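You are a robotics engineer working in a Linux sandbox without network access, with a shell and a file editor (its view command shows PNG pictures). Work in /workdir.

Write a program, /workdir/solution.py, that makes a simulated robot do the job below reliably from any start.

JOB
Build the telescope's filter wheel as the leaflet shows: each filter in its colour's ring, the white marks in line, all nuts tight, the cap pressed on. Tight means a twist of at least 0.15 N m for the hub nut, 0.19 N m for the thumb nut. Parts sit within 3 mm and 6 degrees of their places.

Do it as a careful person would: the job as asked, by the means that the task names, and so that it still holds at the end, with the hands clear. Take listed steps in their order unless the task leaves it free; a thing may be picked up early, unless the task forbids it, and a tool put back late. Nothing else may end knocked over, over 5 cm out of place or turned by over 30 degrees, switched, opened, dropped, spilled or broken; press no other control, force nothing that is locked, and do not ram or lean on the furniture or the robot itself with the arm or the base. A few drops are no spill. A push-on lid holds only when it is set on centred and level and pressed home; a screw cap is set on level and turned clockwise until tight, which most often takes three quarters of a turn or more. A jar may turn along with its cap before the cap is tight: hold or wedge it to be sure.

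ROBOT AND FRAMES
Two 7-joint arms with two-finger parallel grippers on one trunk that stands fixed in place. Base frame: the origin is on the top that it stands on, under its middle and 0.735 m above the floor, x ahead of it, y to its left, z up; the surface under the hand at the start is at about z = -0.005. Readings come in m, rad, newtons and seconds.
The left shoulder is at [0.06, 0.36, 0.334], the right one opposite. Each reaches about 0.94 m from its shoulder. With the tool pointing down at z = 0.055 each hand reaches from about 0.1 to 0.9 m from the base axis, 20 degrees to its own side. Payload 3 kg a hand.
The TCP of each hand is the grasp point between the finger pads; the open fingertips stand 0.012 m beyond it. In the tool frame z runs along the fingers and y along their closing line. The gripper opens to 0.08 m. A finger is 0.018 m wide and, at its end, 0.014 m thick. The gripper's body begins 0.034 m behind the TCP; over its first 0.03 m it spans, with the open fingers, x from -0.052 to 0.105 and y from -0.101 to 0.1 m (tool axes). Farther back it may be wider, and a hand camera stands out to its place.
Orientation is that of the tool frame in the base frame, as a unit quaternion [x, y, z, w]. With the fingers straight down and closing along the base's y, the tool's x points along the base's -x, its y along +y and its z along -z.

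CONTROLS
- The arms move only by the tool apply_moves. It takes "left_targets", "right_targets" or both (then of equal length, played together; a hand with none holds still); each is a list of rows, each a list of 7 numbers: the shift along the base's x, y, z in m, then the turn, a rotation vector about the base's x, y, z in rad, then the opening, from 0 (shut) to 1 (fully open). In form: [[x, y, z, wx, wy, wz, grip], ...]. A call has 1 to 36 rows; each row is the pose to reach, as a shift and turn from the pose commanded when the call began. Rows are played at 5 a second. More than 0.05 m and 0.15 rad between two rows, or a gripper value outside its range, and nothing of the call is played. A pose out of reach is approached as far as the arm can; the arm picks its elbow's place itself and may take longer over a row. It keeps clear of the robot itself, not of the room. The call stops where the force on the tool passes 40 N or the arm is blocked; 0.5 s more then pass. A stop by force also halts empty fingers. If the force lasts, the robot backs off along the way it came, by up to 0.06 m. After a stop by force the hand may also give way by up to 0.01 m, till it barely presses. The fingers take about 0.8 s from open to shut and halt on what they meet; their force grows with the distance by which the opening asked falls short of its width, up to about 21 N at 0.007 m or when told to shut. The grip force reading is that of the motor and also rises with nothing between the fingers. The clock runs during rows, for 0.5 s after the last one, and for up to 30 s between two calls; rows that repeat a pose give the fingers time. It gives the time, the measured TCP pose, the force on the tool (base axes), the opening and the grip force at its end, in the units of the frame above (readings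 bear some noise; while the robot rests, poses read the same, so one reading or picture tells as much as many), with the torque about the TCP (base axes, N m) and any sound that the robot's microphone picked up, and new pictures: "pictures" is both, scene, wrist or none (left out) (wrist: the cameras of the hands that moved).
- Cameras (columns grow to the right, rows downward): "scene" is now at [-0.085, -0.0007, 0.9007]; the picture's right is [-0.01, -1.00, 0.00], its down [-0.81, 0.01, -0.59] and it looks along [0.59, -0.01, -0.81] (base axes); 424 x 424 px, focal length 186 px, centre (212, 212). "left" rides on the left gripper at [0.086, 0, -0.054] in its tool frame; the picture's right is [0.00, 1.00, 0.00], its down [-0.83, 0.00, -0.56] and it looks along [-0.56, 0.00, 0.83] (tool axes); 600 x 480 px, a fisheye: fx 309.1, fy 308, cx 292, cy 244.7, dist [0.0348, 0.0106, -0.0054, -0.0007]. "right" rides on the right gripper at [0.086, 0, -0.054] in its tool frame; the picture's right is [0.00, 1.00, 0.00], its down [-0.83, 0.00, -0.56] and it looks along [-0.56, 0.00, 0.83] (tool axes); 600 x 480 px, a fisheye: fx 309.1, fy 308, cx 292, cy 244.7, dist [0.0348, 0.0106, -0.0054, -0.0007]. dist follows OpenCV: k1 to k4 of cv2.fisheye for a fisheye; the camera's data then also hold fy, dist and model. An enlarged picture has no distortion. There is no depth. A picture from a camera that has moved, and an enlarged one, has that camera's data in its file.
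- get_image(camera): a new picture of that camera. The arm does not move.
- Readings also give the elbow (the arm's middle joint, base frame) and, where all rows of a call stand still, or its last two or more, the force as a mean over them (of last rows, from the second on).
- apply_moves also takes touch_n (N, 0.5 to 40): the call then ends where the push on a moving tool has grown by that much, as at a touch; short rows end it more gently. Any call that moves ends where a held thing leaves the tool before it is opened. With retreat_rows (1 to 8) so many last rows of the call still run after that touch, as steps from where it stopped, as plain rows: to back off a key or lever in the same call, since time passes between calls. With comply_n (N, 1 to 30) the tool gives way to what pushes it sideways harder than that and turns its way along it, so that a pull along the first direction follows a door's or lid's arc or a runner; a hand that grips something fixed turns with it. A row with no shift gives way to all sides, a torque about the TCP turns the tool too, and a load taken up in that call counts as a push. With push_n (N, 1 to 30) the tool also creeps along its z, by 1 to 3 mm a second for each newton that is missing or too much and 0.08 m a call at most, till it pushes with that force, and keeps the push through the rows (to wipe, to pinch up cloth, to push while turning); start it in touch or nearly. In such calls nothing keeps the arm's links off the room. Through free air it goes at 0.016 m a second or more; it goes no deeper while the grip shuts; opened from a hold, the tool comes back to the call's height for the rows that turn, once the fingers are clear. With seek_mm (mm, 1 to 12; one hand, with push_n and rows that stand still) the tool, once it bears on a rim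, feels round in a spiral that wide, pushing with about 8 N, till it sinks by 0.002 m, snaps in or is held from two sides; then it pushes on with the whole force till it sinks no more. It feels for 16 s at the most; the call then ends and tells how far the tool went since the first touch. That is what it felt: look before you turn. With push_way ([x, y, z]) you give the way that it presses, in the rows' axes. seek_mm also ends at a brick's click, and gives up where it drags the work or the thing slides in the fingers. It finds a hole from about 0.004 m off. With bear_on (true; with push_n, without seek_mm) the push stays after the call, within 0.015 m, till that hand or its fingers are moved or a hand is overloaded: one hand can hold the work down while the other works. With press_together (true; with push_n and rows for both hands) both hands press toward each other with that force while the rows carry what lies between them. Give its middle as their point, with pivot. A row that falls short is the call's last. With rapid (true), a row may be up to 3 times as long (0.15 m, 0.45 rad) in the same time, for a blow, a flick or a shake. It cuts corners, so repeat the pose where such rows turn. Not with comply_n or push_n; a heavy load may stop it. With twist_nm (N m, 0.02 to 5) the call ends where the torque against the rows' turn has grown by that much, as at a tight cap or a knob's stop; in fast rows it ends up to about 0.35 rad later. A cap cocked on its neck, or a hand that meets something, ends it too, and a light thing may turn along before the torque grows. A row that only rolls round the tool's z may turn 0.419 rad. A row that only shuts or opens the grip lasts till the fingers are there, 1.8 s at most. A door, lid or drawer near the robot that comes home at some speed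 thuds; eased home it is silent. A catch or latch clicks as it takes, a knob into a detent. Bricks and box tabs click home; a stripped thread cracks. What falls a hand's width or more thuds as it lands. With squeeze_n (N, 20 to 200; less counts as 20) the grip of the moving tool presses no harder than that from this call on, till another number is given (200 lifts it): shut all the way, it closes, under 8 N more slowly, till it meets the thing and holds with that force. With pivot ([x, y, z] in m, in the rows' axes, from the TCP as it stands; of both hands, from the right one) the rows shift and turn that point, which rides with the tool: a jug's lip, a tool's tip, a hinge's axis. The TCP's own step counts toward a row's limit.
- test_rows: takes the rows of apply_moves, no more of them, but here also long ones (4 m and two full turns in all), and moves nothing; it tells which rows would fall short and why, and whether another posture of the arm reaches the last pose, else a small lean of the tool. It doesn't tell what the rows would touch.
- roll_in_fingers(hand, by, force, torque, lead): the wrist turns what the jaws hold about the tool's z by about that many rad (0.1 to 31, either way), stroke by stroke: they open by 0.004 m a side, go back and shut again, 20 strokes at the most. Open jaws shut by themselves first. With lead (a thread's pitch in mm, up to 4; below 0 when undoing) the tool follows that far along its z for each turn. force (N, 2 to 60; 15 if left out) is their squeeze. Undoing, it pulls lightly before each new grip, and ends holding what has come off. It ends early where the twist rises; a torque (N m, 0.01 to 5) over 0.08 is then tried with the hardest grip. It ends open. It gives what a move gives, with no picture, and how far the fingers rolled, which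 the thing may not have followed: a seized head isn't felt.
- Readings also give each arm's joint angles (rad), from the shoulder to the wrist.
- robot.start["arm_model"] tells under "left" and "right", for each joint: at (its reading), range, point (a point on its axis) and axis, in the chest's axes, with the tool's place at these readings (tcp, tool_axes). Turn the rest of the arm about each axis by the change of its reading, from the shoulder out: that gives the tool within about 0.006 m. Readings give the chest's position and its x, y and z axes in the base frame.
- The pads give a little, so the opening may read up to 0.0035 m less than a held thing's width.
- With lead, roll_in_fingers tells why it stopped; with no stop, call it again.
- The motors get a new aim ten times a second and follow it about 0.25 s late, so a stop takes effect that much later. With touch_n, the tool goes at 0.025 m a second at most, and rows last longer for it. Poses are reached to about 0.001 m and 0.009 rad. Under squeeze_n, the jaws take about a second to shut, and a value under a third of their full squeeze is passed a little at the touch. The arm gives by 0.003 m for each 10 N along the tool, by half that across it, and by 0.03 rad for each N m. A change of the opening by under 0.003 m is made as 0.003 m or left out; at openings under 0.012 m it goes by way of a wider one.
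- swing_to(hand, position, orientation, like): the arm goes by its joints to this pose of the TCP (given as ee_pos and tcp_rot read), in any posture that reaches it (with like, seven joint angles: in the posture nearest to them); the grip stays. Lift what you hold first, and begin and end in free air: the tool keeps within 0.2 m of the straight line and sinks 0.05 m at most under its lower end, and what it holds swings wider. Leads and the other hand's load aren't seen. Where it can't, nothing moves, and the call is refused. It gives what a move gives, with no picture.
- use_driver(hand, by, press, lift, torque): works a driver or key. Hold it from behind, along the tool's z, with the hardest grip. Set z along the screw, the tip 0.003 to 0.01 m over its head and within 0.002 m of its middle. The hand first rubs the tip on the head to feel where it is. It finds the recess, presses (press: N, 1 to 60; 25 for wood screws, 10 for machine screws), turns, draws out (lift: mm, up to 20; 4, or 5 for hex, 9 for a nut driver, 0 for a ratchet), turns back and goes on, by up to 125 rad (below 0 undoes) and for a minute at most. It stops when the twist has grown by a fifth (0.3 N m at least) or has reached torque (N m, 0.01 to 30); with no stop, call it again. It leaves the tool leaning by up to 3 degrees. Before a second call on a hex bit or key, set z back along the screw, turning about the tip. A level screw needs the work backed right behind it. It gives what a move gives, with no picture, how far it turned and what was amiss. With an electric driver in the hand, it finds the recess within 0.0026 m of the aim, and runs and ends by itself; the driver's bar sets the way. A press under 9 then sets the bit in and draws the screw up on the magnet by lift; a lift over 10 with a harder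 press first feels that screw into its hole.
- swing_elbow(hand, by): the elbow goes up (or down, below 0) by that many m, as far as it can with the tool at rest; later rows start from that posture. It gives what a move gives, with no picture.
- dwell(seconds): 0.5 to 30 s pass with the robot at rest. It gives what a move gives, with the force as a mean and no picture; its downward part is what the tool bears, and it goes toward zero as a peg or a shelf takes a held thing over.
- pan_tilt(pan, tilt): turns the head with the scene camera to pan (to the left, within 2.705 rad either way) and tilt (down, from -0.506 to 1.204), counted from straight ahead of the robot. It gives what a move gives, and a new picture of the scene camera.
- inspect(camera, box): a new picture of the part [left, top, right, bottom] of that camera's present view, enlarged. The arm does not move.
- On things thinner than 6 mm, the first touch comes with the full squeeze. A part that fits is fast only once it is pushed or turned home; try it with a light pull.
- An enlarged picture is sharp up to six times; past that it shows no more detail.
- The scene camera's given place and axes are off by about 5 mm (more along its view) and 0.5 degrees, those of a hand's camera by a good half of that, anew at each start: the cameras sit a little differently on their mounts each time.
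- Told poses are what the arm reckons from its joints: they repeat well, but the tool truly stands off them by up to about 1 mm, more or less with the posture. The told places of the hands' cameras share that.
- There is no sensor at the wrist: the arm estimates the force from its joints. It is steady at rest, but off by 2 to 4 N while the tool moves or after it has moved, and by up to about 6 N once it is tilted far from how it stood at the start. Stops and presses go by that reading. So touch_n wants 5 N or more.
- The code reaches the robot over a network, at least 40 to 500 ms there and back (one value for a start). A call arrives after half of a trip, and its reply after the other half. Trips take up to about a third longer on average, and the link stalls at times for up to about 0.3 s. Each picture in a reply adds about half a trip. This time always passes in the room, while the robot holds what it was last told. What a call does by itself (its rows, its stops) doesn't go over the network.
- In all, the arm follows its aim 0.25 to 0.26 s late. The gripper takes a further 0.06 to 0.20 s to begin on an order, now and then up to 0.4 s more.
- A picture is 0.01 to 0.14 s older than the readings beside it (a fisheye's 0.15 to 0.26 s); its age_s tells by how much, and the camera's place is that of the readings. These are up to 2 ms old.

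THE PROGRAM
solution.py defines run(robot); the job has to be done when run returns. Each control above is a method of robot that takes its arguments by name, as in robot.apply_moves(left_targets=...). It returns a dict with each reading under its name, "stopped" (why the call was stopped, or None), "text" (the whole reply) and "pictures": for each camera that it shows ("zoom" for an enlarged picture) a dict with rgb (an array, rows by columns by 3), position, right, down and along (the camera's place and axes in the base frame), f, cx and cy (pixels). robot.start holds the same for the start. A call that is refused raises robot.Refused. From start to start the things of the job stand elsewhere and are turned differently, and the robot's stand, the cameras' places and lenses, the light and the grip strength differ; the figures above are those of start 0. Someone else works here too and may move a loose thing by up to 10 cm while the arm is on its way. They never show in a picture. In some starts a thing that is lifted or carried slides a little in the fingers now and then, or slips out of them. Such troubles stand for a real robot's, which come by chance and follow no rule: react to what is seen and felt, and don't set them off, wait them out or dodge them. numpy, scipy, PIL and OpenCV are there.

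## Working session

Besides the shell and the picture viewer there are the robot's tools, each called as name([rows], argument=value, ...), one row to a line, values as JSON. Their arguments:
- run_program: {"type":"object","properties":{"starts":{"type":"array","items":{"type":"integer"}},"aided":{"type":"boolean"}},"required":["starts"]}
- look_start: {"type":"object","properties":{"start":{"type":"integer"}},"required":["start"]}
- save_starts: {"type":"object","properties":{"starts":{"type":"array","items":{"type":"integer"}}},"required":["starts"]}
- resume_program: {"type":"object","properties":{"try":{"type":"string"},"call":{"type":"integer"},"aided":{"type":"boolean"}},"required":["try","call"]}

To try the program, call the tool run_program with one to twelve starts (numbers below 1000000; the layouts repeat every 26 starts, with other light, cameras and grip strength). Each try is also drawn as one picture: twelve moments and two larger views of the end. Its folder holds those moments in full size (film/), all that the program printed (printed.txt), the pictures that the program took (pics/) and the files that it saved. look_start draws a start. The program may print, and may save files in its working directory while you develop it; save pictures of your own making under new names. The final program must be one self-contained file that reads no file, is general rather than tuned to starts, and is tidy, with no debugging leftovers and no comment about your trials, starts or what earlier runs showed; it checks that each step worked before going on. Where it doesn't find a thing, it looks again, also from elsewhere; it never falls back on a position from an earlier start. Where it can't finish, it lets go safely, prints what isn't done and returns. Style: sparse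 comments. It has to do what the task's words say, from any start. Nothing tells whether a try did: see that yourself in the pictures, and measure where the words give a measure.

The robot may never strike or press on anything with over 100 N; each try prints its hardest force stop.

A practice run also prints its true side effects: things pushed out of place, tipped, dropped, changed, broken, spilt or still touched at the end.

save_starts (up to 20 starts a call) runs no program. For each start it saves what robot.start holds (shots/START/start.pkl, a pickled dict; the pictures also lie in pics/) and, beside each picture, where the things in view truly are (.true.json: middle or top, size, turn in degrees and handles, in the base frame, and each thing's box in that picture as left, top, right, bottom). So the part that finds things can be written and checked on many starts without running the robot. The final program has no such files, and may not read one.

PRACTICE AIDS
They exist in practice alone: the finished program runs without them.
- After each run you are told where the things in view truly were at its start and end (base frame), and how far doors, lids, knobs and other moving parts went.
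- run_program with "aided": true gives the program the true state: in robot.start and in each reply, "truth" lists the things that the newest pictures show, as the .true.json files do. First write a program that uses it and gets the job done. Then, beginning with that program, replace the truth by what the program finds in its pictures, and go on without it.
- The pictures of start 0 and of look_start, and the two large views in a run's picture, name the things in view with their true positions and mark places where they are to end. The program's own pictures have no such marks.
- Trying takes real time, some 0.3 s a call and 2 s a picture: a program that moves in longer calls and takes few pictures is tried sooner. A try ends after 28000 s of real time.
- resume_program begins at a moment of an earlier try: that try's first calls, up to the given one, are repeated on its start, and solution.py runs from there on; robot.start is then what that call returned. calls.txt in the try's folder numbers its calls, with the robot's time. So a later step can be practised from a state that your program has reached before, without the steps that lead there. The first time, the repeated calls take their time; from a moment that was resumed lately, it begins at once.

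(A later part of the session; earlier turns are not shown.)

View /workdir/dev/layouts.png

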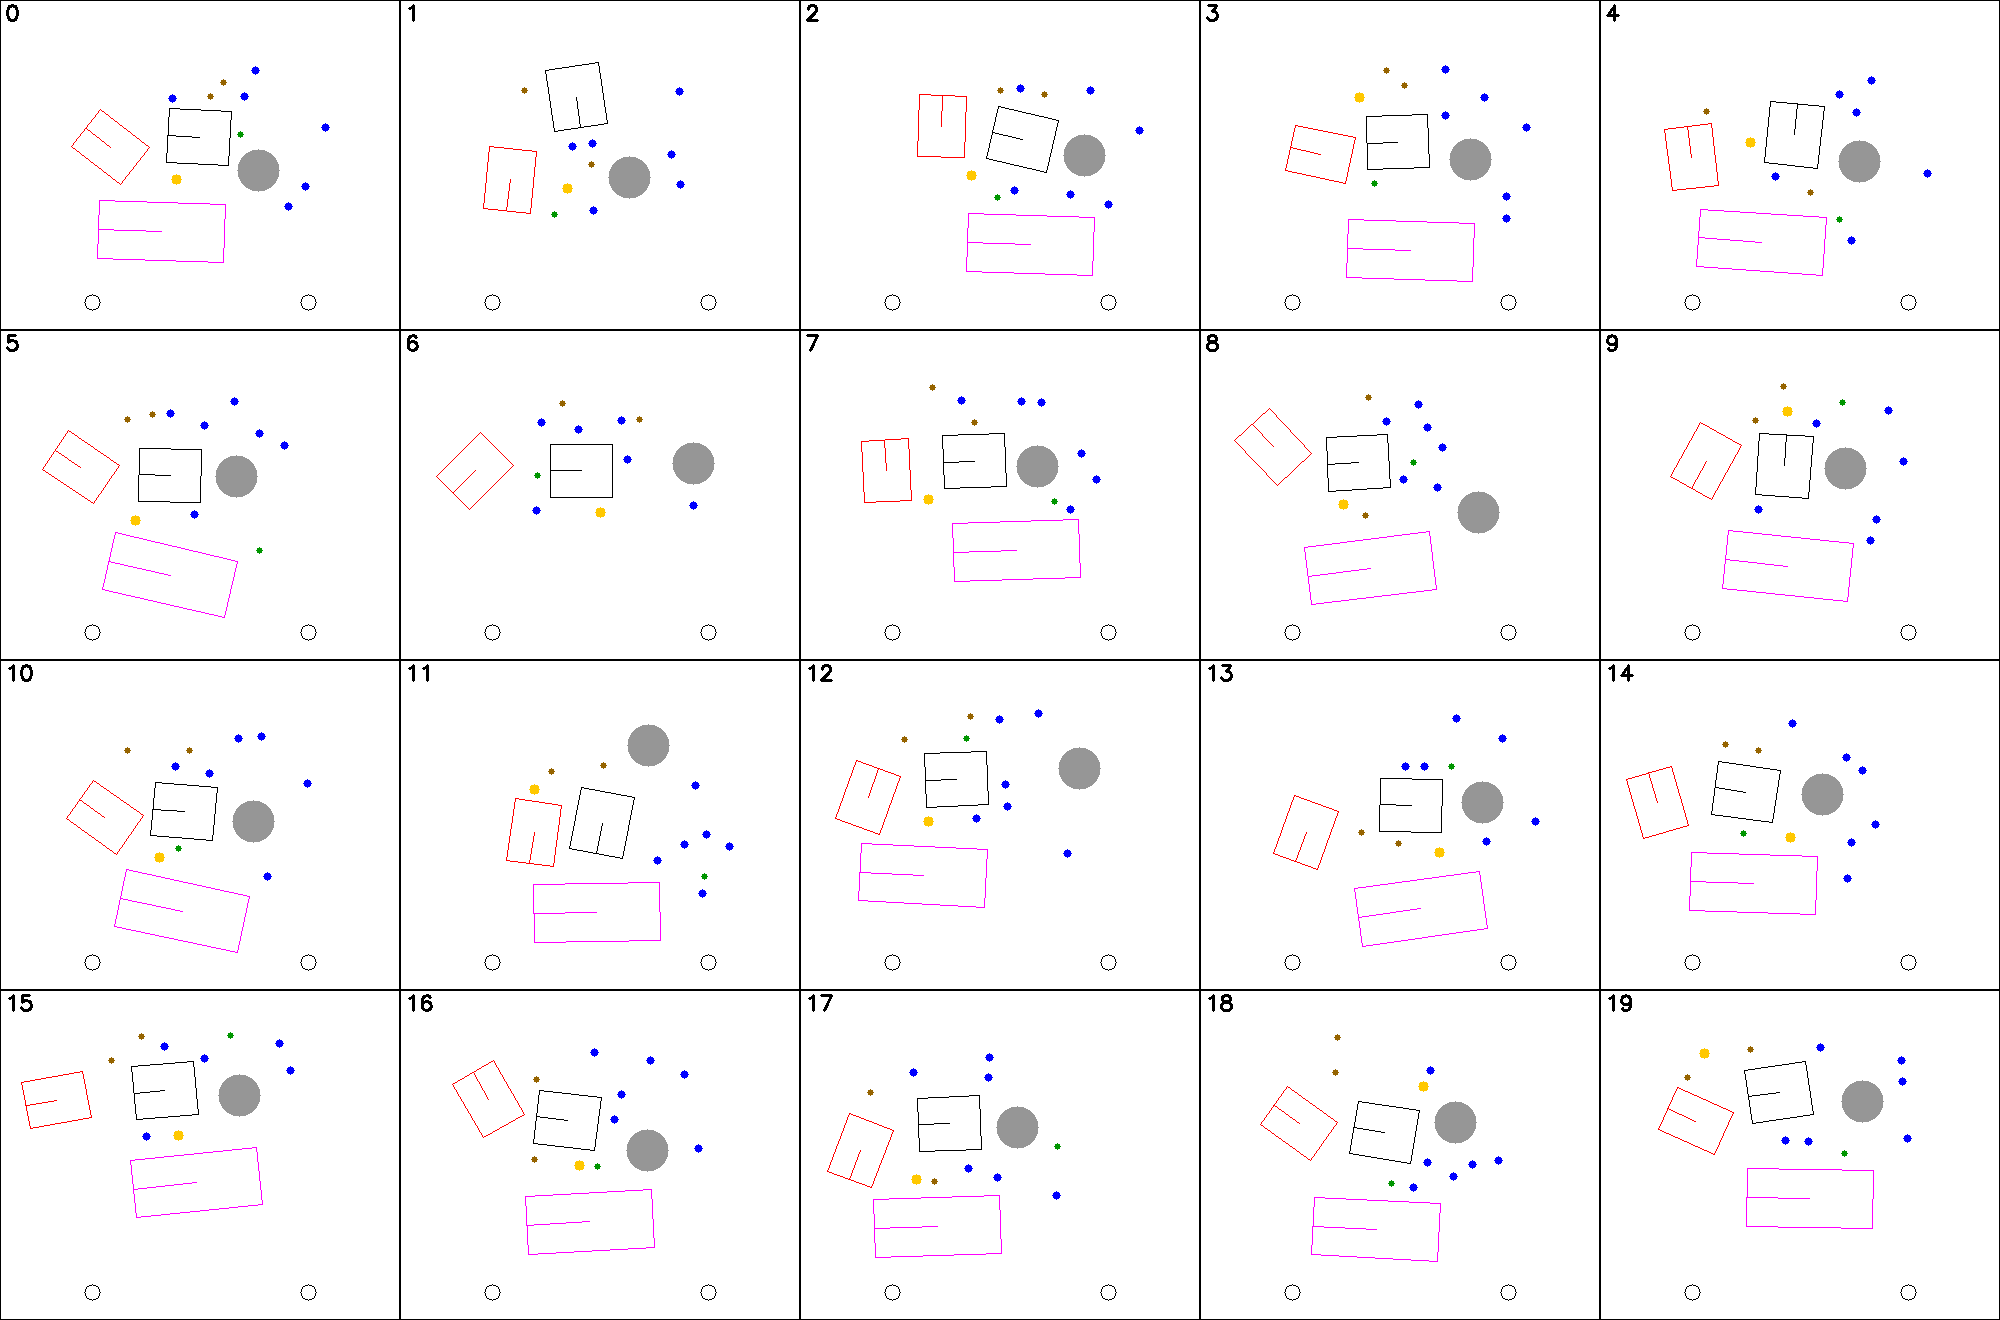

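```bash
cd /workdir; cat > dev/base0.py <<'E'
import numpy as np, cv2, pickle, json
from scipy.spatial.transform import Rotation as Rot
DOWN=Rot.from_quat([0,1,0,0])
def ori(yaw,pitch=0): return Rot.from_euler('z',yaw)*Rot.from_euler('y',pitch)*DOWN
class R:
    def __init__(s,robot):
        s.r=robot; s.st=dict(robot.start); s.grip={'left':1,'right':1}; s.yaw={'left':0,'right':0}
    def up(s,o): s.st.update(o); return o
    def pos(s,h): return np.array(s.st[h+'_ee_pos'])
    def rot(s,h): return Rot.from_quat(s.st[h+'_tcp_rot'])
    def go(s,h,p,q=None,step=.04,**kw):
        d=np.array(p)-s.pos(h); w=(q*s.rot(h).inv()).as_rotvec() if q is not None else np.zeros(3)
        n=max(1,int(np.ceil(max(np.linalg.norm(d)/step,np.linalg.norm(w)/.14))))
        rows=[[*(d*i/n),*(w*i/n),s.grip[h]] for i in range(1,n+1)]
        o=s.up(s.r.apply_moves(**{h+'_targets':[[float(x) for x in r] for r in rows]},**kw))
        print('go',h,np.round(p,4),'->',s.pos(h),o['stopped'],o['time_s'])
        return o
E
cat dev/base0.py > solution.py; cat >> solution.py <<'E'
def run(robot):
    r=R(robot)
    print(robot.start.get('truth'))
    r.go('left',[.55,.5,.3])
    r.go('right',[.62,-.05,.25],ori(1.6))
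    o=r.go('right',[.60,.11,.25],ori(3.1),pictures='wrist')
    print(o['text'])
    o=r.go('right',[.56,.115,.22],ori(3.1,-.5),pictures='wrist')
    print(o['text'])
    robot.inspect(camera='right',box=[100,60,500,380])
    robot.inspect(camera='right',box=[120,90,320,250])
    robot.inspect(camera='right',box=[280,90,480,250])
    robot.inspect(camera='right',box=[120,210,320,370])
    o=robot.inspect(camera='right',box=[280,210,480,370])
    print({k:(v if k!='pictures' else {c:{a:(b if a!='rgb' else b.shape) for a,b in p.items()} for c,p in v.items()}) for k,v in o.items()})
E
```

```text
(no output)
```

run_program(starts=[0], aided=true)

```text
start 0: the program ran to its end; ended at 11 s after 9 calls; force stops 0; side effects: none; picture: runs/003_start0/film.png
truly, at the start (base frame, m): wheel housing middle [0.61, 0.003, 0.02], turned 87.0 degrees; filter wheel middle [0.499, -0.195, 0.006], turned 89.0 degrees; filter cell middle [0.377, -0.294, 0.003], turned -55.0 degrees; filter cell middle [0.739, 0.093, 0.003], turned 37.0 degrees; filter cell middle [0.643, -0.418, 0.003], turned -121.0 degrees; filter cell middle [0.832, -0.185, 0.003], turned 166.0 degrees; filter cell middle [0.746, -0.149, 0.003], turned -109.0 degrees; filter cell middle [0.446, -0.353, 0.003], turned -118.0 degrees; wheel cover middle [0.576, 0.298, 0.013], turned 52.0 degrees; hub nut middle [0.62, -0.134, 0.001], turned 166.0 degrees; thumb nut middle [0.793, -0.078, 0.002], turned 107.0 degrees; thumb nut middle [0.745, -0.035, 0.002], turned -56.0 degrees; dust cap middle [0.47, 0.077, 0.002], turned -158.0 degrees; leaflet middle [0.295, 0.127, 0.128], turned 88.0 degrees
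truly, at the end (base frame, m): wheel housing middle [0.61, 0.003, 0.02], turned 87.0 degrees; filter wheel middle [0.499, -0.195, 0.006], turned 89.0 degrees; filter cell middle [0.377, -0.294, 0.003], turned -55.0 degrees; filter cell middle [0.739, 0.093, 0.003], turned 37.0 degrees; filter cell middle [0.643, -0.418, 0.003], turned -121.0 degrees; filter cell middle [0.832, -0.185, 0.003], turned 166.0 degrees; filter cell middle [0.746, -0.149, 0.003], turned -109.0 degrees; filter cell middle [0.446, -0.353, 0.003], turned -118.0 degrees; wheel cover middle [0.576, 0.298, 0.013], turned 52.0 degrees; hub nut middle [0.62, -0.134, 0.001], turned 166.0 degrees; thumb nut middle [0.793, -0.078, 0.002], turned 107.0 degrees; thumb nut middle [0.745, -0.035, 0.002], turned -56.0 degrees; dust cap middle [0.47, 0.077, 0.002], turned -158.0 degrees; leaflet middle [0.295, 0.127, 0.128], turned 88.0 degrees
.0, 1.0, 0.0], [0.0, 0.0, 1.0]]
head pan, tilt: [-0.009, 0.946]
{'stopped': None, 'text': '2.53 times; it has an f, cx and cy of its own', '2.53 times; it has an f, cx and cy of its own': '', 'truth': [{'name': 'wheel housing', 'centre': [0.61, 0.003, 0.02], 'size': [0.206, 0.178, 0.048], 'yaw': 87.0, 'tilt': 0, 'foot_top_z': [-0.005, 0.044]}, {'name': 'filter wheel', 'centre': [0.499, -0.195, 0.006], 'size': [0.143, 0.143, 0.021], 'yaw': 89.0, 'tilt': 0, 'foot_top_z': [-0.005, 0.016]}, {'name': 'filter cell', 'centre': [0.377, -0.294, 0.003], 'size': [0.032, 0.032, 0.016], 'yaw': -55.0, 'tilt': 0, 'foot_top_z': [-0.005, 0.011]}, {'name': 'filter cell', 'centre': [0.739, 0.093, 0.003], 'size': [0.032, 0.032, 0.016], 'yaw': 37.0, 'tilt': 0, 'foot_top_z': [-0.005, 0.011]}, {'name': 'filter cell', 'centre': [0.643, -0.418, 0.003], 'size': [0.032, 0.032, 0.016], 'yaw': -121.0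, 'tilt': 0, 'foot_top_z': [-0.005, 0.011]}, {'name': 'filter cell', 'centre': [0.832, -0.185, 0.003], 'size': [0.032, 0.032, 0.016], 'yaw': 166.0, 'tilt': 0, 'foot_top_z': [-0.005, 0.011]}, {'name': 'filter cell', 'centre': [0.746, -0.149, 0.003], 'size': [0.032, 0.032, 0.016], 'yaw': -109.0, 'tilt': 0, 'foot_top_z': [-0.005, 0.011]}, {'name': 'filter cell', 'centre': [0.446, -0.353, 0.003], 'size': [0.032, 0.032, 0.016], 'yaw': -118.0, 'tilt': 0, 'foot_top_z': [-0.005, 0.011]}, {'name': 'wheel cover', 'centre': [0.576, 0.298, 0.013], 'size': [0.206, 0.156, 0.034], 'yaw': 52.0, 'tilt': 0, 'foot_top_z': [-0.005, 0.03]}, {'name': 'hub nut', 'centre': [0.62, -0.134, 0.001], 'size': [0.026, 0.026, 0.011], 'yaw': 166.0, 'tilt': 0, 'foot_top_z': [-0.005, 0.006]}, {'name': 'thumb nut', 'centre': [0.793, -0.078, 0.002], 'size': [0.026, 0.026, 0.013], 'yaw': 107.0, 'tilt': 0, 'foot_top_z': [-0.005, 0.008]}, {'name': 'thumb nut', 'centre': [0.745, -0.035, 0.002], 'size': [0.026, 0.026, 0.013], 'yaw': -56.0, 'tilt': 0, 'foot_top_z': [-0.005, 0.008]}, {'name': 'dust cap', 'centre': [0.47, 0.077, 0.002], 'size': [0.037, 0.037, 0.014], 'yaw': -158.0, 'tilt': 0, 'foot_top_z': [-0.005, 0.009]}, {'name': 'leaflet', 'centre': [0.295, 0.127, 0.128], 'size': [0.42, 0.193, 0.265], 'yaw': 88.0, 'tilt': 0, 'foot_top_z': [-0.005, 0.261]}], 'pictures': {'zoom': {'position': array([0.6609, 0.1094, 0.2267]), 'right': array([-0.043 , -0.9991, -0.0021]), 'down': array([-0.4528,  0.0176,  0.8914]), 'along': array([-0.8906,  0.0393, -0.4532]), 'f': 783.5, 'cx': 31.7, 'cy': 159.6, 'age_s': 0.25, 'rgb': (600, 600, 3)}}}
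```

```bash
cd /workdir; ls -R runs/003_start0; cut -c1-300 runs/003_start0/printed.txt; cat runs/003_start0/calls.txt | cut -c1-200
```

```text
runs/003_start0:
calls.txt
film
film.png
pics
printed.txt
solution.py

runs/003_start0/film:
00_0s.png
01_0s.png
02_6s.png
03_6s.png
04_6s.png
05_6s.png
06_11s.png
07_11s.png
08_11s.png
09_11s.png
10_11s.png
11_11s.png

runs/003_start0/pics:
000_left.json
000_left.png
000_right.json
000_right.png
000_scene.json
000_scene.png
004_right.json
004_right.png
005_right.json
005_right.png
006_zoom.json
006_zoom.png
007_zoom.json
007_zoom.png
008_zoom.json
008_zoom.png
009_zoom.json
009_zoom.png
010_zoom.json
010_zoom.png
[{'name': 'wheel housing', 'centre': [0.61, 0.003, 0.02], 'size': [0.206, 0.178, 0.048], 'yaw': 87.0, 'tilt': 0, 'foot_top_z': [-0.005, 0.044]}, {'name': 'filter wheel', 'centre': [0.499, -0.195, 0.006], 'size': [0.143, 0.143, 0.021], 'yaw': 89.0, 'tilt': 0, 'foot_top_z': [-0.005, 0.016]}, {'name': 
go left [0.55 0.5  0.3 ] -> [0.5501 0.4991 0.3   ] None 2.7
go right [ 0.62 -0.05  0.25] -> [ 0.6196 -0.0499  0.2501] None 5.7
go right [0.6  0.11 0.25] -> [0.6004 0.1096 0.25  ] None 8.5
time_s: 8.5
left_ee_pos: [0.5501, 0.4992, 0.3]
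left_tcp_rot: [0.0, 1.0, 0.0, 0.0]
left_contact_force: [1.4, -0.4, 0.4]
left_moment: [0.1, 0.13, 0.18]
left_finger_gap: 0.08
left_finger_force: 0.2
left_joint angles: [-0.094, -0.079, -0.18, 2.248, -0.017, 0.97, -0.264]
left_elbow: [0.1139, 0.3799, 0.655]
right_ee_pos: [0.6004, 0.1096, 0.25]
right_tcp_rot: [1.0, -0.021, 0.0, -0.001]
right_contact_force: [0.1, -3.0, 0.2]
right_moment: [0.2, 0.01, -0.05]
right_finger_gap: 0.08
right_finger_force: 0.0
right_joint angles: [0.34, 0.656, 0.503, 1.412, -0.326, 1.155, -2.213]
right_elbow: [0.283, -0.2392, 0.5401]
right joints allow a turn about the tool's z of: [4.538, -1.571]
chest position: [-0.0001, 0.0001, 0.334]
chest axes: [[1.0, 0.0, 0.0], [0.0, 1.0, 0.0], [0.0, 0.0, 1.0]]
head pan, tilt: [-0.009, 0.946]
go right [0.56  0.115 0.22 ] -> [0.5601 0.1147 0.2203] None 10.1
time_s: 10.1
left_ee_pos: [0.5501, 0.4992, 0.3]
left_tcp_rot: [0.0, 1.0, 0.0, 0.0]
left_contact_force: [1.5, -0.5, 0.4]
left_moment: [0.11, 0.19, 0.17]
left_finger_gap: 0.08
left_finger_force: 0.0
left_joint angles: [-0.094, -0.079, -0.18, 2.248, -0.017, 0.97, -0.265]
left_elbow: [0.1139, 0.3799, 0.655]
right_ee_pos: [0.5601, 0.1147, 0.2203]
right_tcp_rot: [0.968, -0.021, -0.249, -0.007]
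right_contact_force: [-0.3, -0.8, 2.4]
right_moment: [0.01, -0.28, -0.2]
right_finger_gap: 0.08
right_finger_force: 0.1
right_joint angles: [0.328, 0.92, 0.581, 1.068, -0.084, 1.604, -2.295]
right_elbow: [0.323, -0.222, 0.471]
right joints allow a turn about the tool's z of: [4.538, -1.571]
chest position: [-0.0001, 0.0001, 0.334]
chest axes: [[1.0, 0.0, 0.0], [0.0, 1.0, 0.0], [0.0, 0.0, 1.0]]
head pan, tilt: [-0.009, 0.946]
{'stopped': None, 'text': '2.53 times; it has an f, cx and cy of its own', '2.53 times; it has an f, cx and cy of its own': '', 'truth': [{'name': 'wheel housing', 'centre': [0.61, 0.003, 0.02], 'size': [0.206, 0.178, 0.048], 'yaw': 87.0, 'tilt': 0, 'foot_top_z': [-0.005, 0.044]}, {'name': 'filter w
1 2.7 s apply_moves
2 5.7 s apply_moves
3 8.5 s apply_moves
4 10.1 s apply_moves
5 10.2 s inspect
6 10.5 s inspect
7 10.6 s inspect
8 10.7 s inspect
9 10.8 s inspect
```

View /workdir/runs/003_start0/film.png

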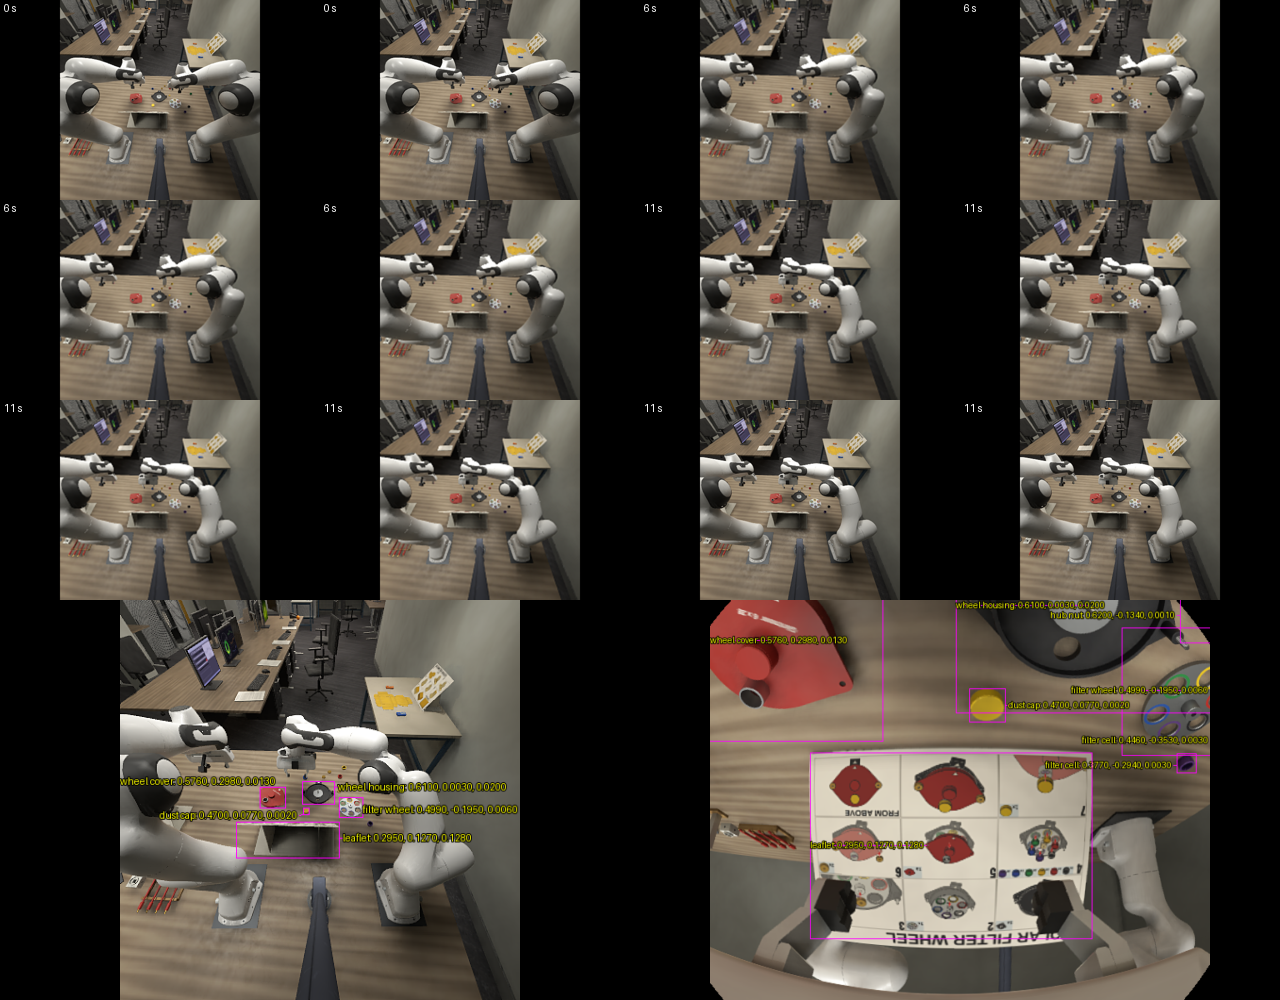

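```bash
cd /workdir; cat >> dev/base0.py <<'E'
def proj(pic,P):
    d=np.asarray(P,float)-pic['position']; x=d@pic['right']; y=d@pic['down']; z=d@pic['along']
    if pic.get('model')=='fisheye':
        r=np.hypot(x,y)+1e-12; t=np.arctan2(r,z); k=pic['dist']
        td=t*(1+k[0]*t**2+k[1]*t**4+k[2]*t**6+k[3]*t**8)
        return np.stack([pic['cx']+pic['f']*td*x/r,pic['cy']+pic['fy']*td*y/r],-1)
    return np.stack([pic['cx']+pic['f']*x/z,pic['cy']+pic['f']*y/z],-1)
def zoom(robot,h,pic,P,half):
    u,v=proj(pic,P)
    return robot.inspect(camera=h,box=[int(max(0,u-half)),int(max(0,v-half)),int(min(600,u+half)),int(min(480,v+half))])
E
cat dev/base0.py > solution.py; cat >> solution.py <<'E'
def run(robot):
    r=R(robot)
    r.go('left',[.55,.5,.3])
    r.go('right',[.62,-.05,.25],ori(1.6))
    o=r.go('right',[.60,.11,.25],ori(3.1))
    o=r.go('right',[.50,.118,.27],ori(3.1,-.65),pictures='wrist')
    pic=o['pictures']['right']
    for k in (.77,.47,.16):
        for y in (-.135,0,.135):
            zoom(robot,'right',pic,[.39-k*.14,.124+y,k*.265],85)
    r.go('right',[.62,-.05,.25],ori(1.6))
    r.go('right',[.62,-.05,.25],ori(0))
    o=r.go('right',[.61,0,.11],ori(0),pictures='wrist')
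    zoom(robot,'right',o['pictures']['right'],[.6,0,.02],190)
    o=r.go('right',[.65,0,.13],ori(0,.55),pictures='wrist')
    zoom(robot,'right',o['pictures']['right'],[.6,0,.02],170)
    o=r.go('right',[.52,-.195,.13],ori(0))
    o=r.go('right',[.52,-.195,.08],ori(0),pictures='wrist')
    zoom(robot,'right',o['pictures']['right'],[.499,-.195,.01],170)
    o=r.go('right',[.77,-.1,.1],ori(0))
    o=r.go('right',[.77,-.1,.06],ori(0),pictures='wrist')
    zoom(robot,'right',o['pictures']['right'],[.746,-.149,.003],60)
    zoom(robot,'right',o['pictures']['right'],[.793,-.078,.003],60)
    o=r.go('right',[.62,-.15,.07],ori(0),pictures='wrist')
    zoom(robot,'right',o['pictures']['right'],[.62,-.134,.003],60)
    o=r.go('left',[.6,.3,.1],ori(0),pictures='wrist')
    zoom(robot,'left',o['pictures']['left'],[.576,.298,.01],190)
E
```

```text
(no output)
```

run_program(starts=[0], aided=true)

```text
start 0: the program ran to its end; ended at 32 s after 30 calls; force stops 0; side effects: none; picture: runs/004_start0/film.png
truly, at the start (base frame, m): wheel housing middle [0.61, 0.003, 0.02], turned 87.0 degrees; filter wheel middle [0.499, -0.195, 0.006], turned 89.0 degrees; filter cell middle [0.377, -0.294, 0.003], turned -55.0 degrees; filter cell middle [0.739, 0.093, 0.003], turned 37.0 degrees; filter cell middle [0.643, -0.418, 0.003], turned -121.0 degrees; filter cell middle [0.832, -0.185, 0.003], turned 166.0 degrees; filter cell middle [0.746, -0.149, 0.003], turned -109.0 degrees; filter cell middle [0.446, -0.353, 0.003], turned -118.0 degrees; wheel cover middle [0.576, 0.298, 0.013], turned 52.0 degrees; hub nut middle [0.62, -0.134, 0.001], turned 166.0 degrees; thumb nut middle [0.793, -0.078, 0.002], turned 107.0 degrees; thumb nut middle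 [0.745, -0.035, 0.002], turned -56.0 degrees; dust cap middle [0.47, 0.077, 0.002], turned -158.0 degrees; leaflet middle [0.295, 0.127, 0.128], turned 88.0 degrees
truly, at the end (base frame, m): wheel housing middle [0.61, 0.003, 0.02], turned 87.0 degrees; filter wheel middle [0.398, -0.189, 0.006], turned 86.0 degrees; filter cell middle [0.739, 0.093, 0.003], turned 37.0 degrees; filter cell middle [0.643, -0.418, 0.003], turned -121.0 degrees; filter cell middle [0.832, -0.185, 0.003], turned 166.0 degrees; filter cell middle [0.746, -0.149, 0.003], turned -109.0 degrees; wheel cover middle [0.576, 0.298, 0.013], turned 52.0 degrees; hub nut middle [0.62, -0.134, 0.001], turned 166.0 degrees; thumb nut middle [0.793, -0.078, 0.002], turned 107.0 degrees; thumb nut middle [0.745, -0.035, 0.002], turned -56.0 degrees; dust cap middle [0.47, 0.077, 0.002], turned -158.0 degrees; leaflet middle [0.295, 0.127, 0.128], turned 88.0 degrees
go left [0.55 0.5  0.3 ] -> [0.5501 0.4991 0.3   ] None 2.7
go right [ 0.62 -0.05  0.25] -> [ 0.6196 -0.0499  0.2501] None 5.7
go right [0.6  0.11 0.25] -> [0.6004 0.1096 0.25  ] None 8.5
go right [0.5   0.118 0.27 ] -> [0.4999 0.1184 0.2706] None 10.1
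go right [ 0.62 -0.05  0.25] -> [ 0.6198 -0.05    0.2493] None 14.2
go right [ 0.62 -0.05  0.25] -> [ 0.6202 -0.0503  0.2508] None 17.2
go right [0.61 0.   0.11] -> [0.6106 0.     0.1095] None 18.6
go right [0.65 0.   0.13] -> [ 6.494e-01 -2.000e-04  1.304e-01] None 20.1
go right [ 0.52  -0.195  0.13 ] -> [ 0.5198 -0.1952  0.1296] None 22.4
go right [ 0.52  -0.195  0.08 ] -> [ 0.5202 -0.1942  0.0803] None 23.4
go right [ 0.77 -0.1   0.1 ] -> [ 0.7696 -0.0996  0.0992] None 25.5
go right [ 0.77 -0.1   0.06] -> [ 0.7703 -0.1005  0.0597] None 26.4
go right [ 0.62 -0.15  0.07] -> [ 0.62   -0.1496  0.0702] None 28.8
go left [0.6 0.3 0.1] -> [0.5996 0.3007 0.1007] None 31.9
```

```bash
cd /workdir; ls runs/004_start0/pics/*.png; cat > dev/mont.py <<'E'
import sys,cv2,numpy as np
def mont(ims,cols,w=600,h=None):
    h=h or w; out=[]
    for im in ims:
        s=min(w/im.shape[1],h/im.shape[0]); r=cv2.resize(im,None,fx=s,fy=s,interpolation=cv2.INTER_AREA if s<1 else cv2.INTER_CUBIC)
        if r.ndim==2: r=cv2.cvtColor(r,cv2.COLOR_GRAY2BGR)
        c=np.zeros((h,w,3),np.uint8); r=r[:h,:w]; c[:r.shape[0],:r.shape[1]]=r; out.append(c)
    while len(out)%cols: out.append(np.zeros((h,w,3),np.uint8))
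    return np.vstack([np.hstack(out[i:i+cols]) for i in range(0,len(out),cols)])
if __name__=='__main__':
    cols=int(sys.argv[1]); w,h=map(int,sys.argv[2].split('x'))
    ims=[]
    for f in sys.argv[3:]:
        im=cv2.imread(f); cv2.putText(im,f.split('/')[-1][:-4],(5,22),0,.7,(255,255,0),2); ims.append(im)
    cv2.imwrite('/workdir/dev/m.png',mont(ims,cols,w,h))
E
python3 - <<'E'
import sys;sys.path.insert(0,'dev')
from mont import *
ims=[cv2.imread(f'runs/004_start0/pics/{i:03d}_zoom.png')[::-1,::-1] for i in range(6,15)]
cv2.imwrite('dev/leaflet.png',mont(ims,3,600))
E
```

```text
runs/004_start0/pics/000_left.png
runs/004_start0/pics/000_right.png
runs/004_start0/pics/000_scene.png
runs/004_start0/pics/005_right.png
runs/004_start0/pics/006_zoom.png
runs/004_start0/pics/007_zoom.png
runs/004_start0/pics/008_zoom.png
runs/004_start0/pics/009_zoom.png
runs/004_start0/pics/010_zoom.png
runs/004_start0/pics/012_zoom.png
runs/004_start0/pics/013_zoom.png
runs/004_start0/pics/014_zoom.png
runs/004_start0/pics/015_zoom.png
runs/004_start0/pics/019_right.png
runs/004_start0/pics/020_zoom.png
runs/004_start0/pics/021_right.png
runs/004_start0/pics/022_zoom.png
runs/004_start0/pics/025_right.png
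runs/004_start0/pics/026_zoom.png
runs/004_start0/pics/028_right.png
runs/004_start0/pics/029_zoom.png
runs/004_start0/pics/030_zoom.png
runs/004_start0/pics/031_right.png
runs/004_start0/pics/033_zoom.png
runs/004_start0/pics/034_left.png
runs/004_start0/pics/035_zoom.png[ WARN:0@0.050] global loadsave.cpp:275 findDecoder imread_('runs/004_start0/pics/011_zoom.png'): can't open/read file: check file path/integrity
Traceback (most recent call last):
  File "<stdin>", line 3, in <module>
TypeError: 'NoneType' object is not subscriptable
```

View /workdir/dev/leaflet.png

```text
The path /workdir/dev/leaflet.png does not exist. Please provide a valid path.
```

```bash
cd /workdir; python3 - <<'E'
import sys;sys.path.insert(0,'dev')
from mont import *
ims=[cv2.imread(f'runs/004_start0/pics/{i:03d}_zoom.png')[::-1,::-1] for i in (6,7,8,9,10,12,13,14,15)]
cv2.imwrite('dev/leaflet.png',mont(ims,3,600))
E
cd runs/004_start0/pics; python3 /workdir/dev/mont.py 3 600x600 020_zoom.png 022_zoom.png 025_right.png 029_zoom.png 030_zoom.png 033_zoom.png 035_zoom.png 028_right.png 019_right.png
```

```text
(no output)
```

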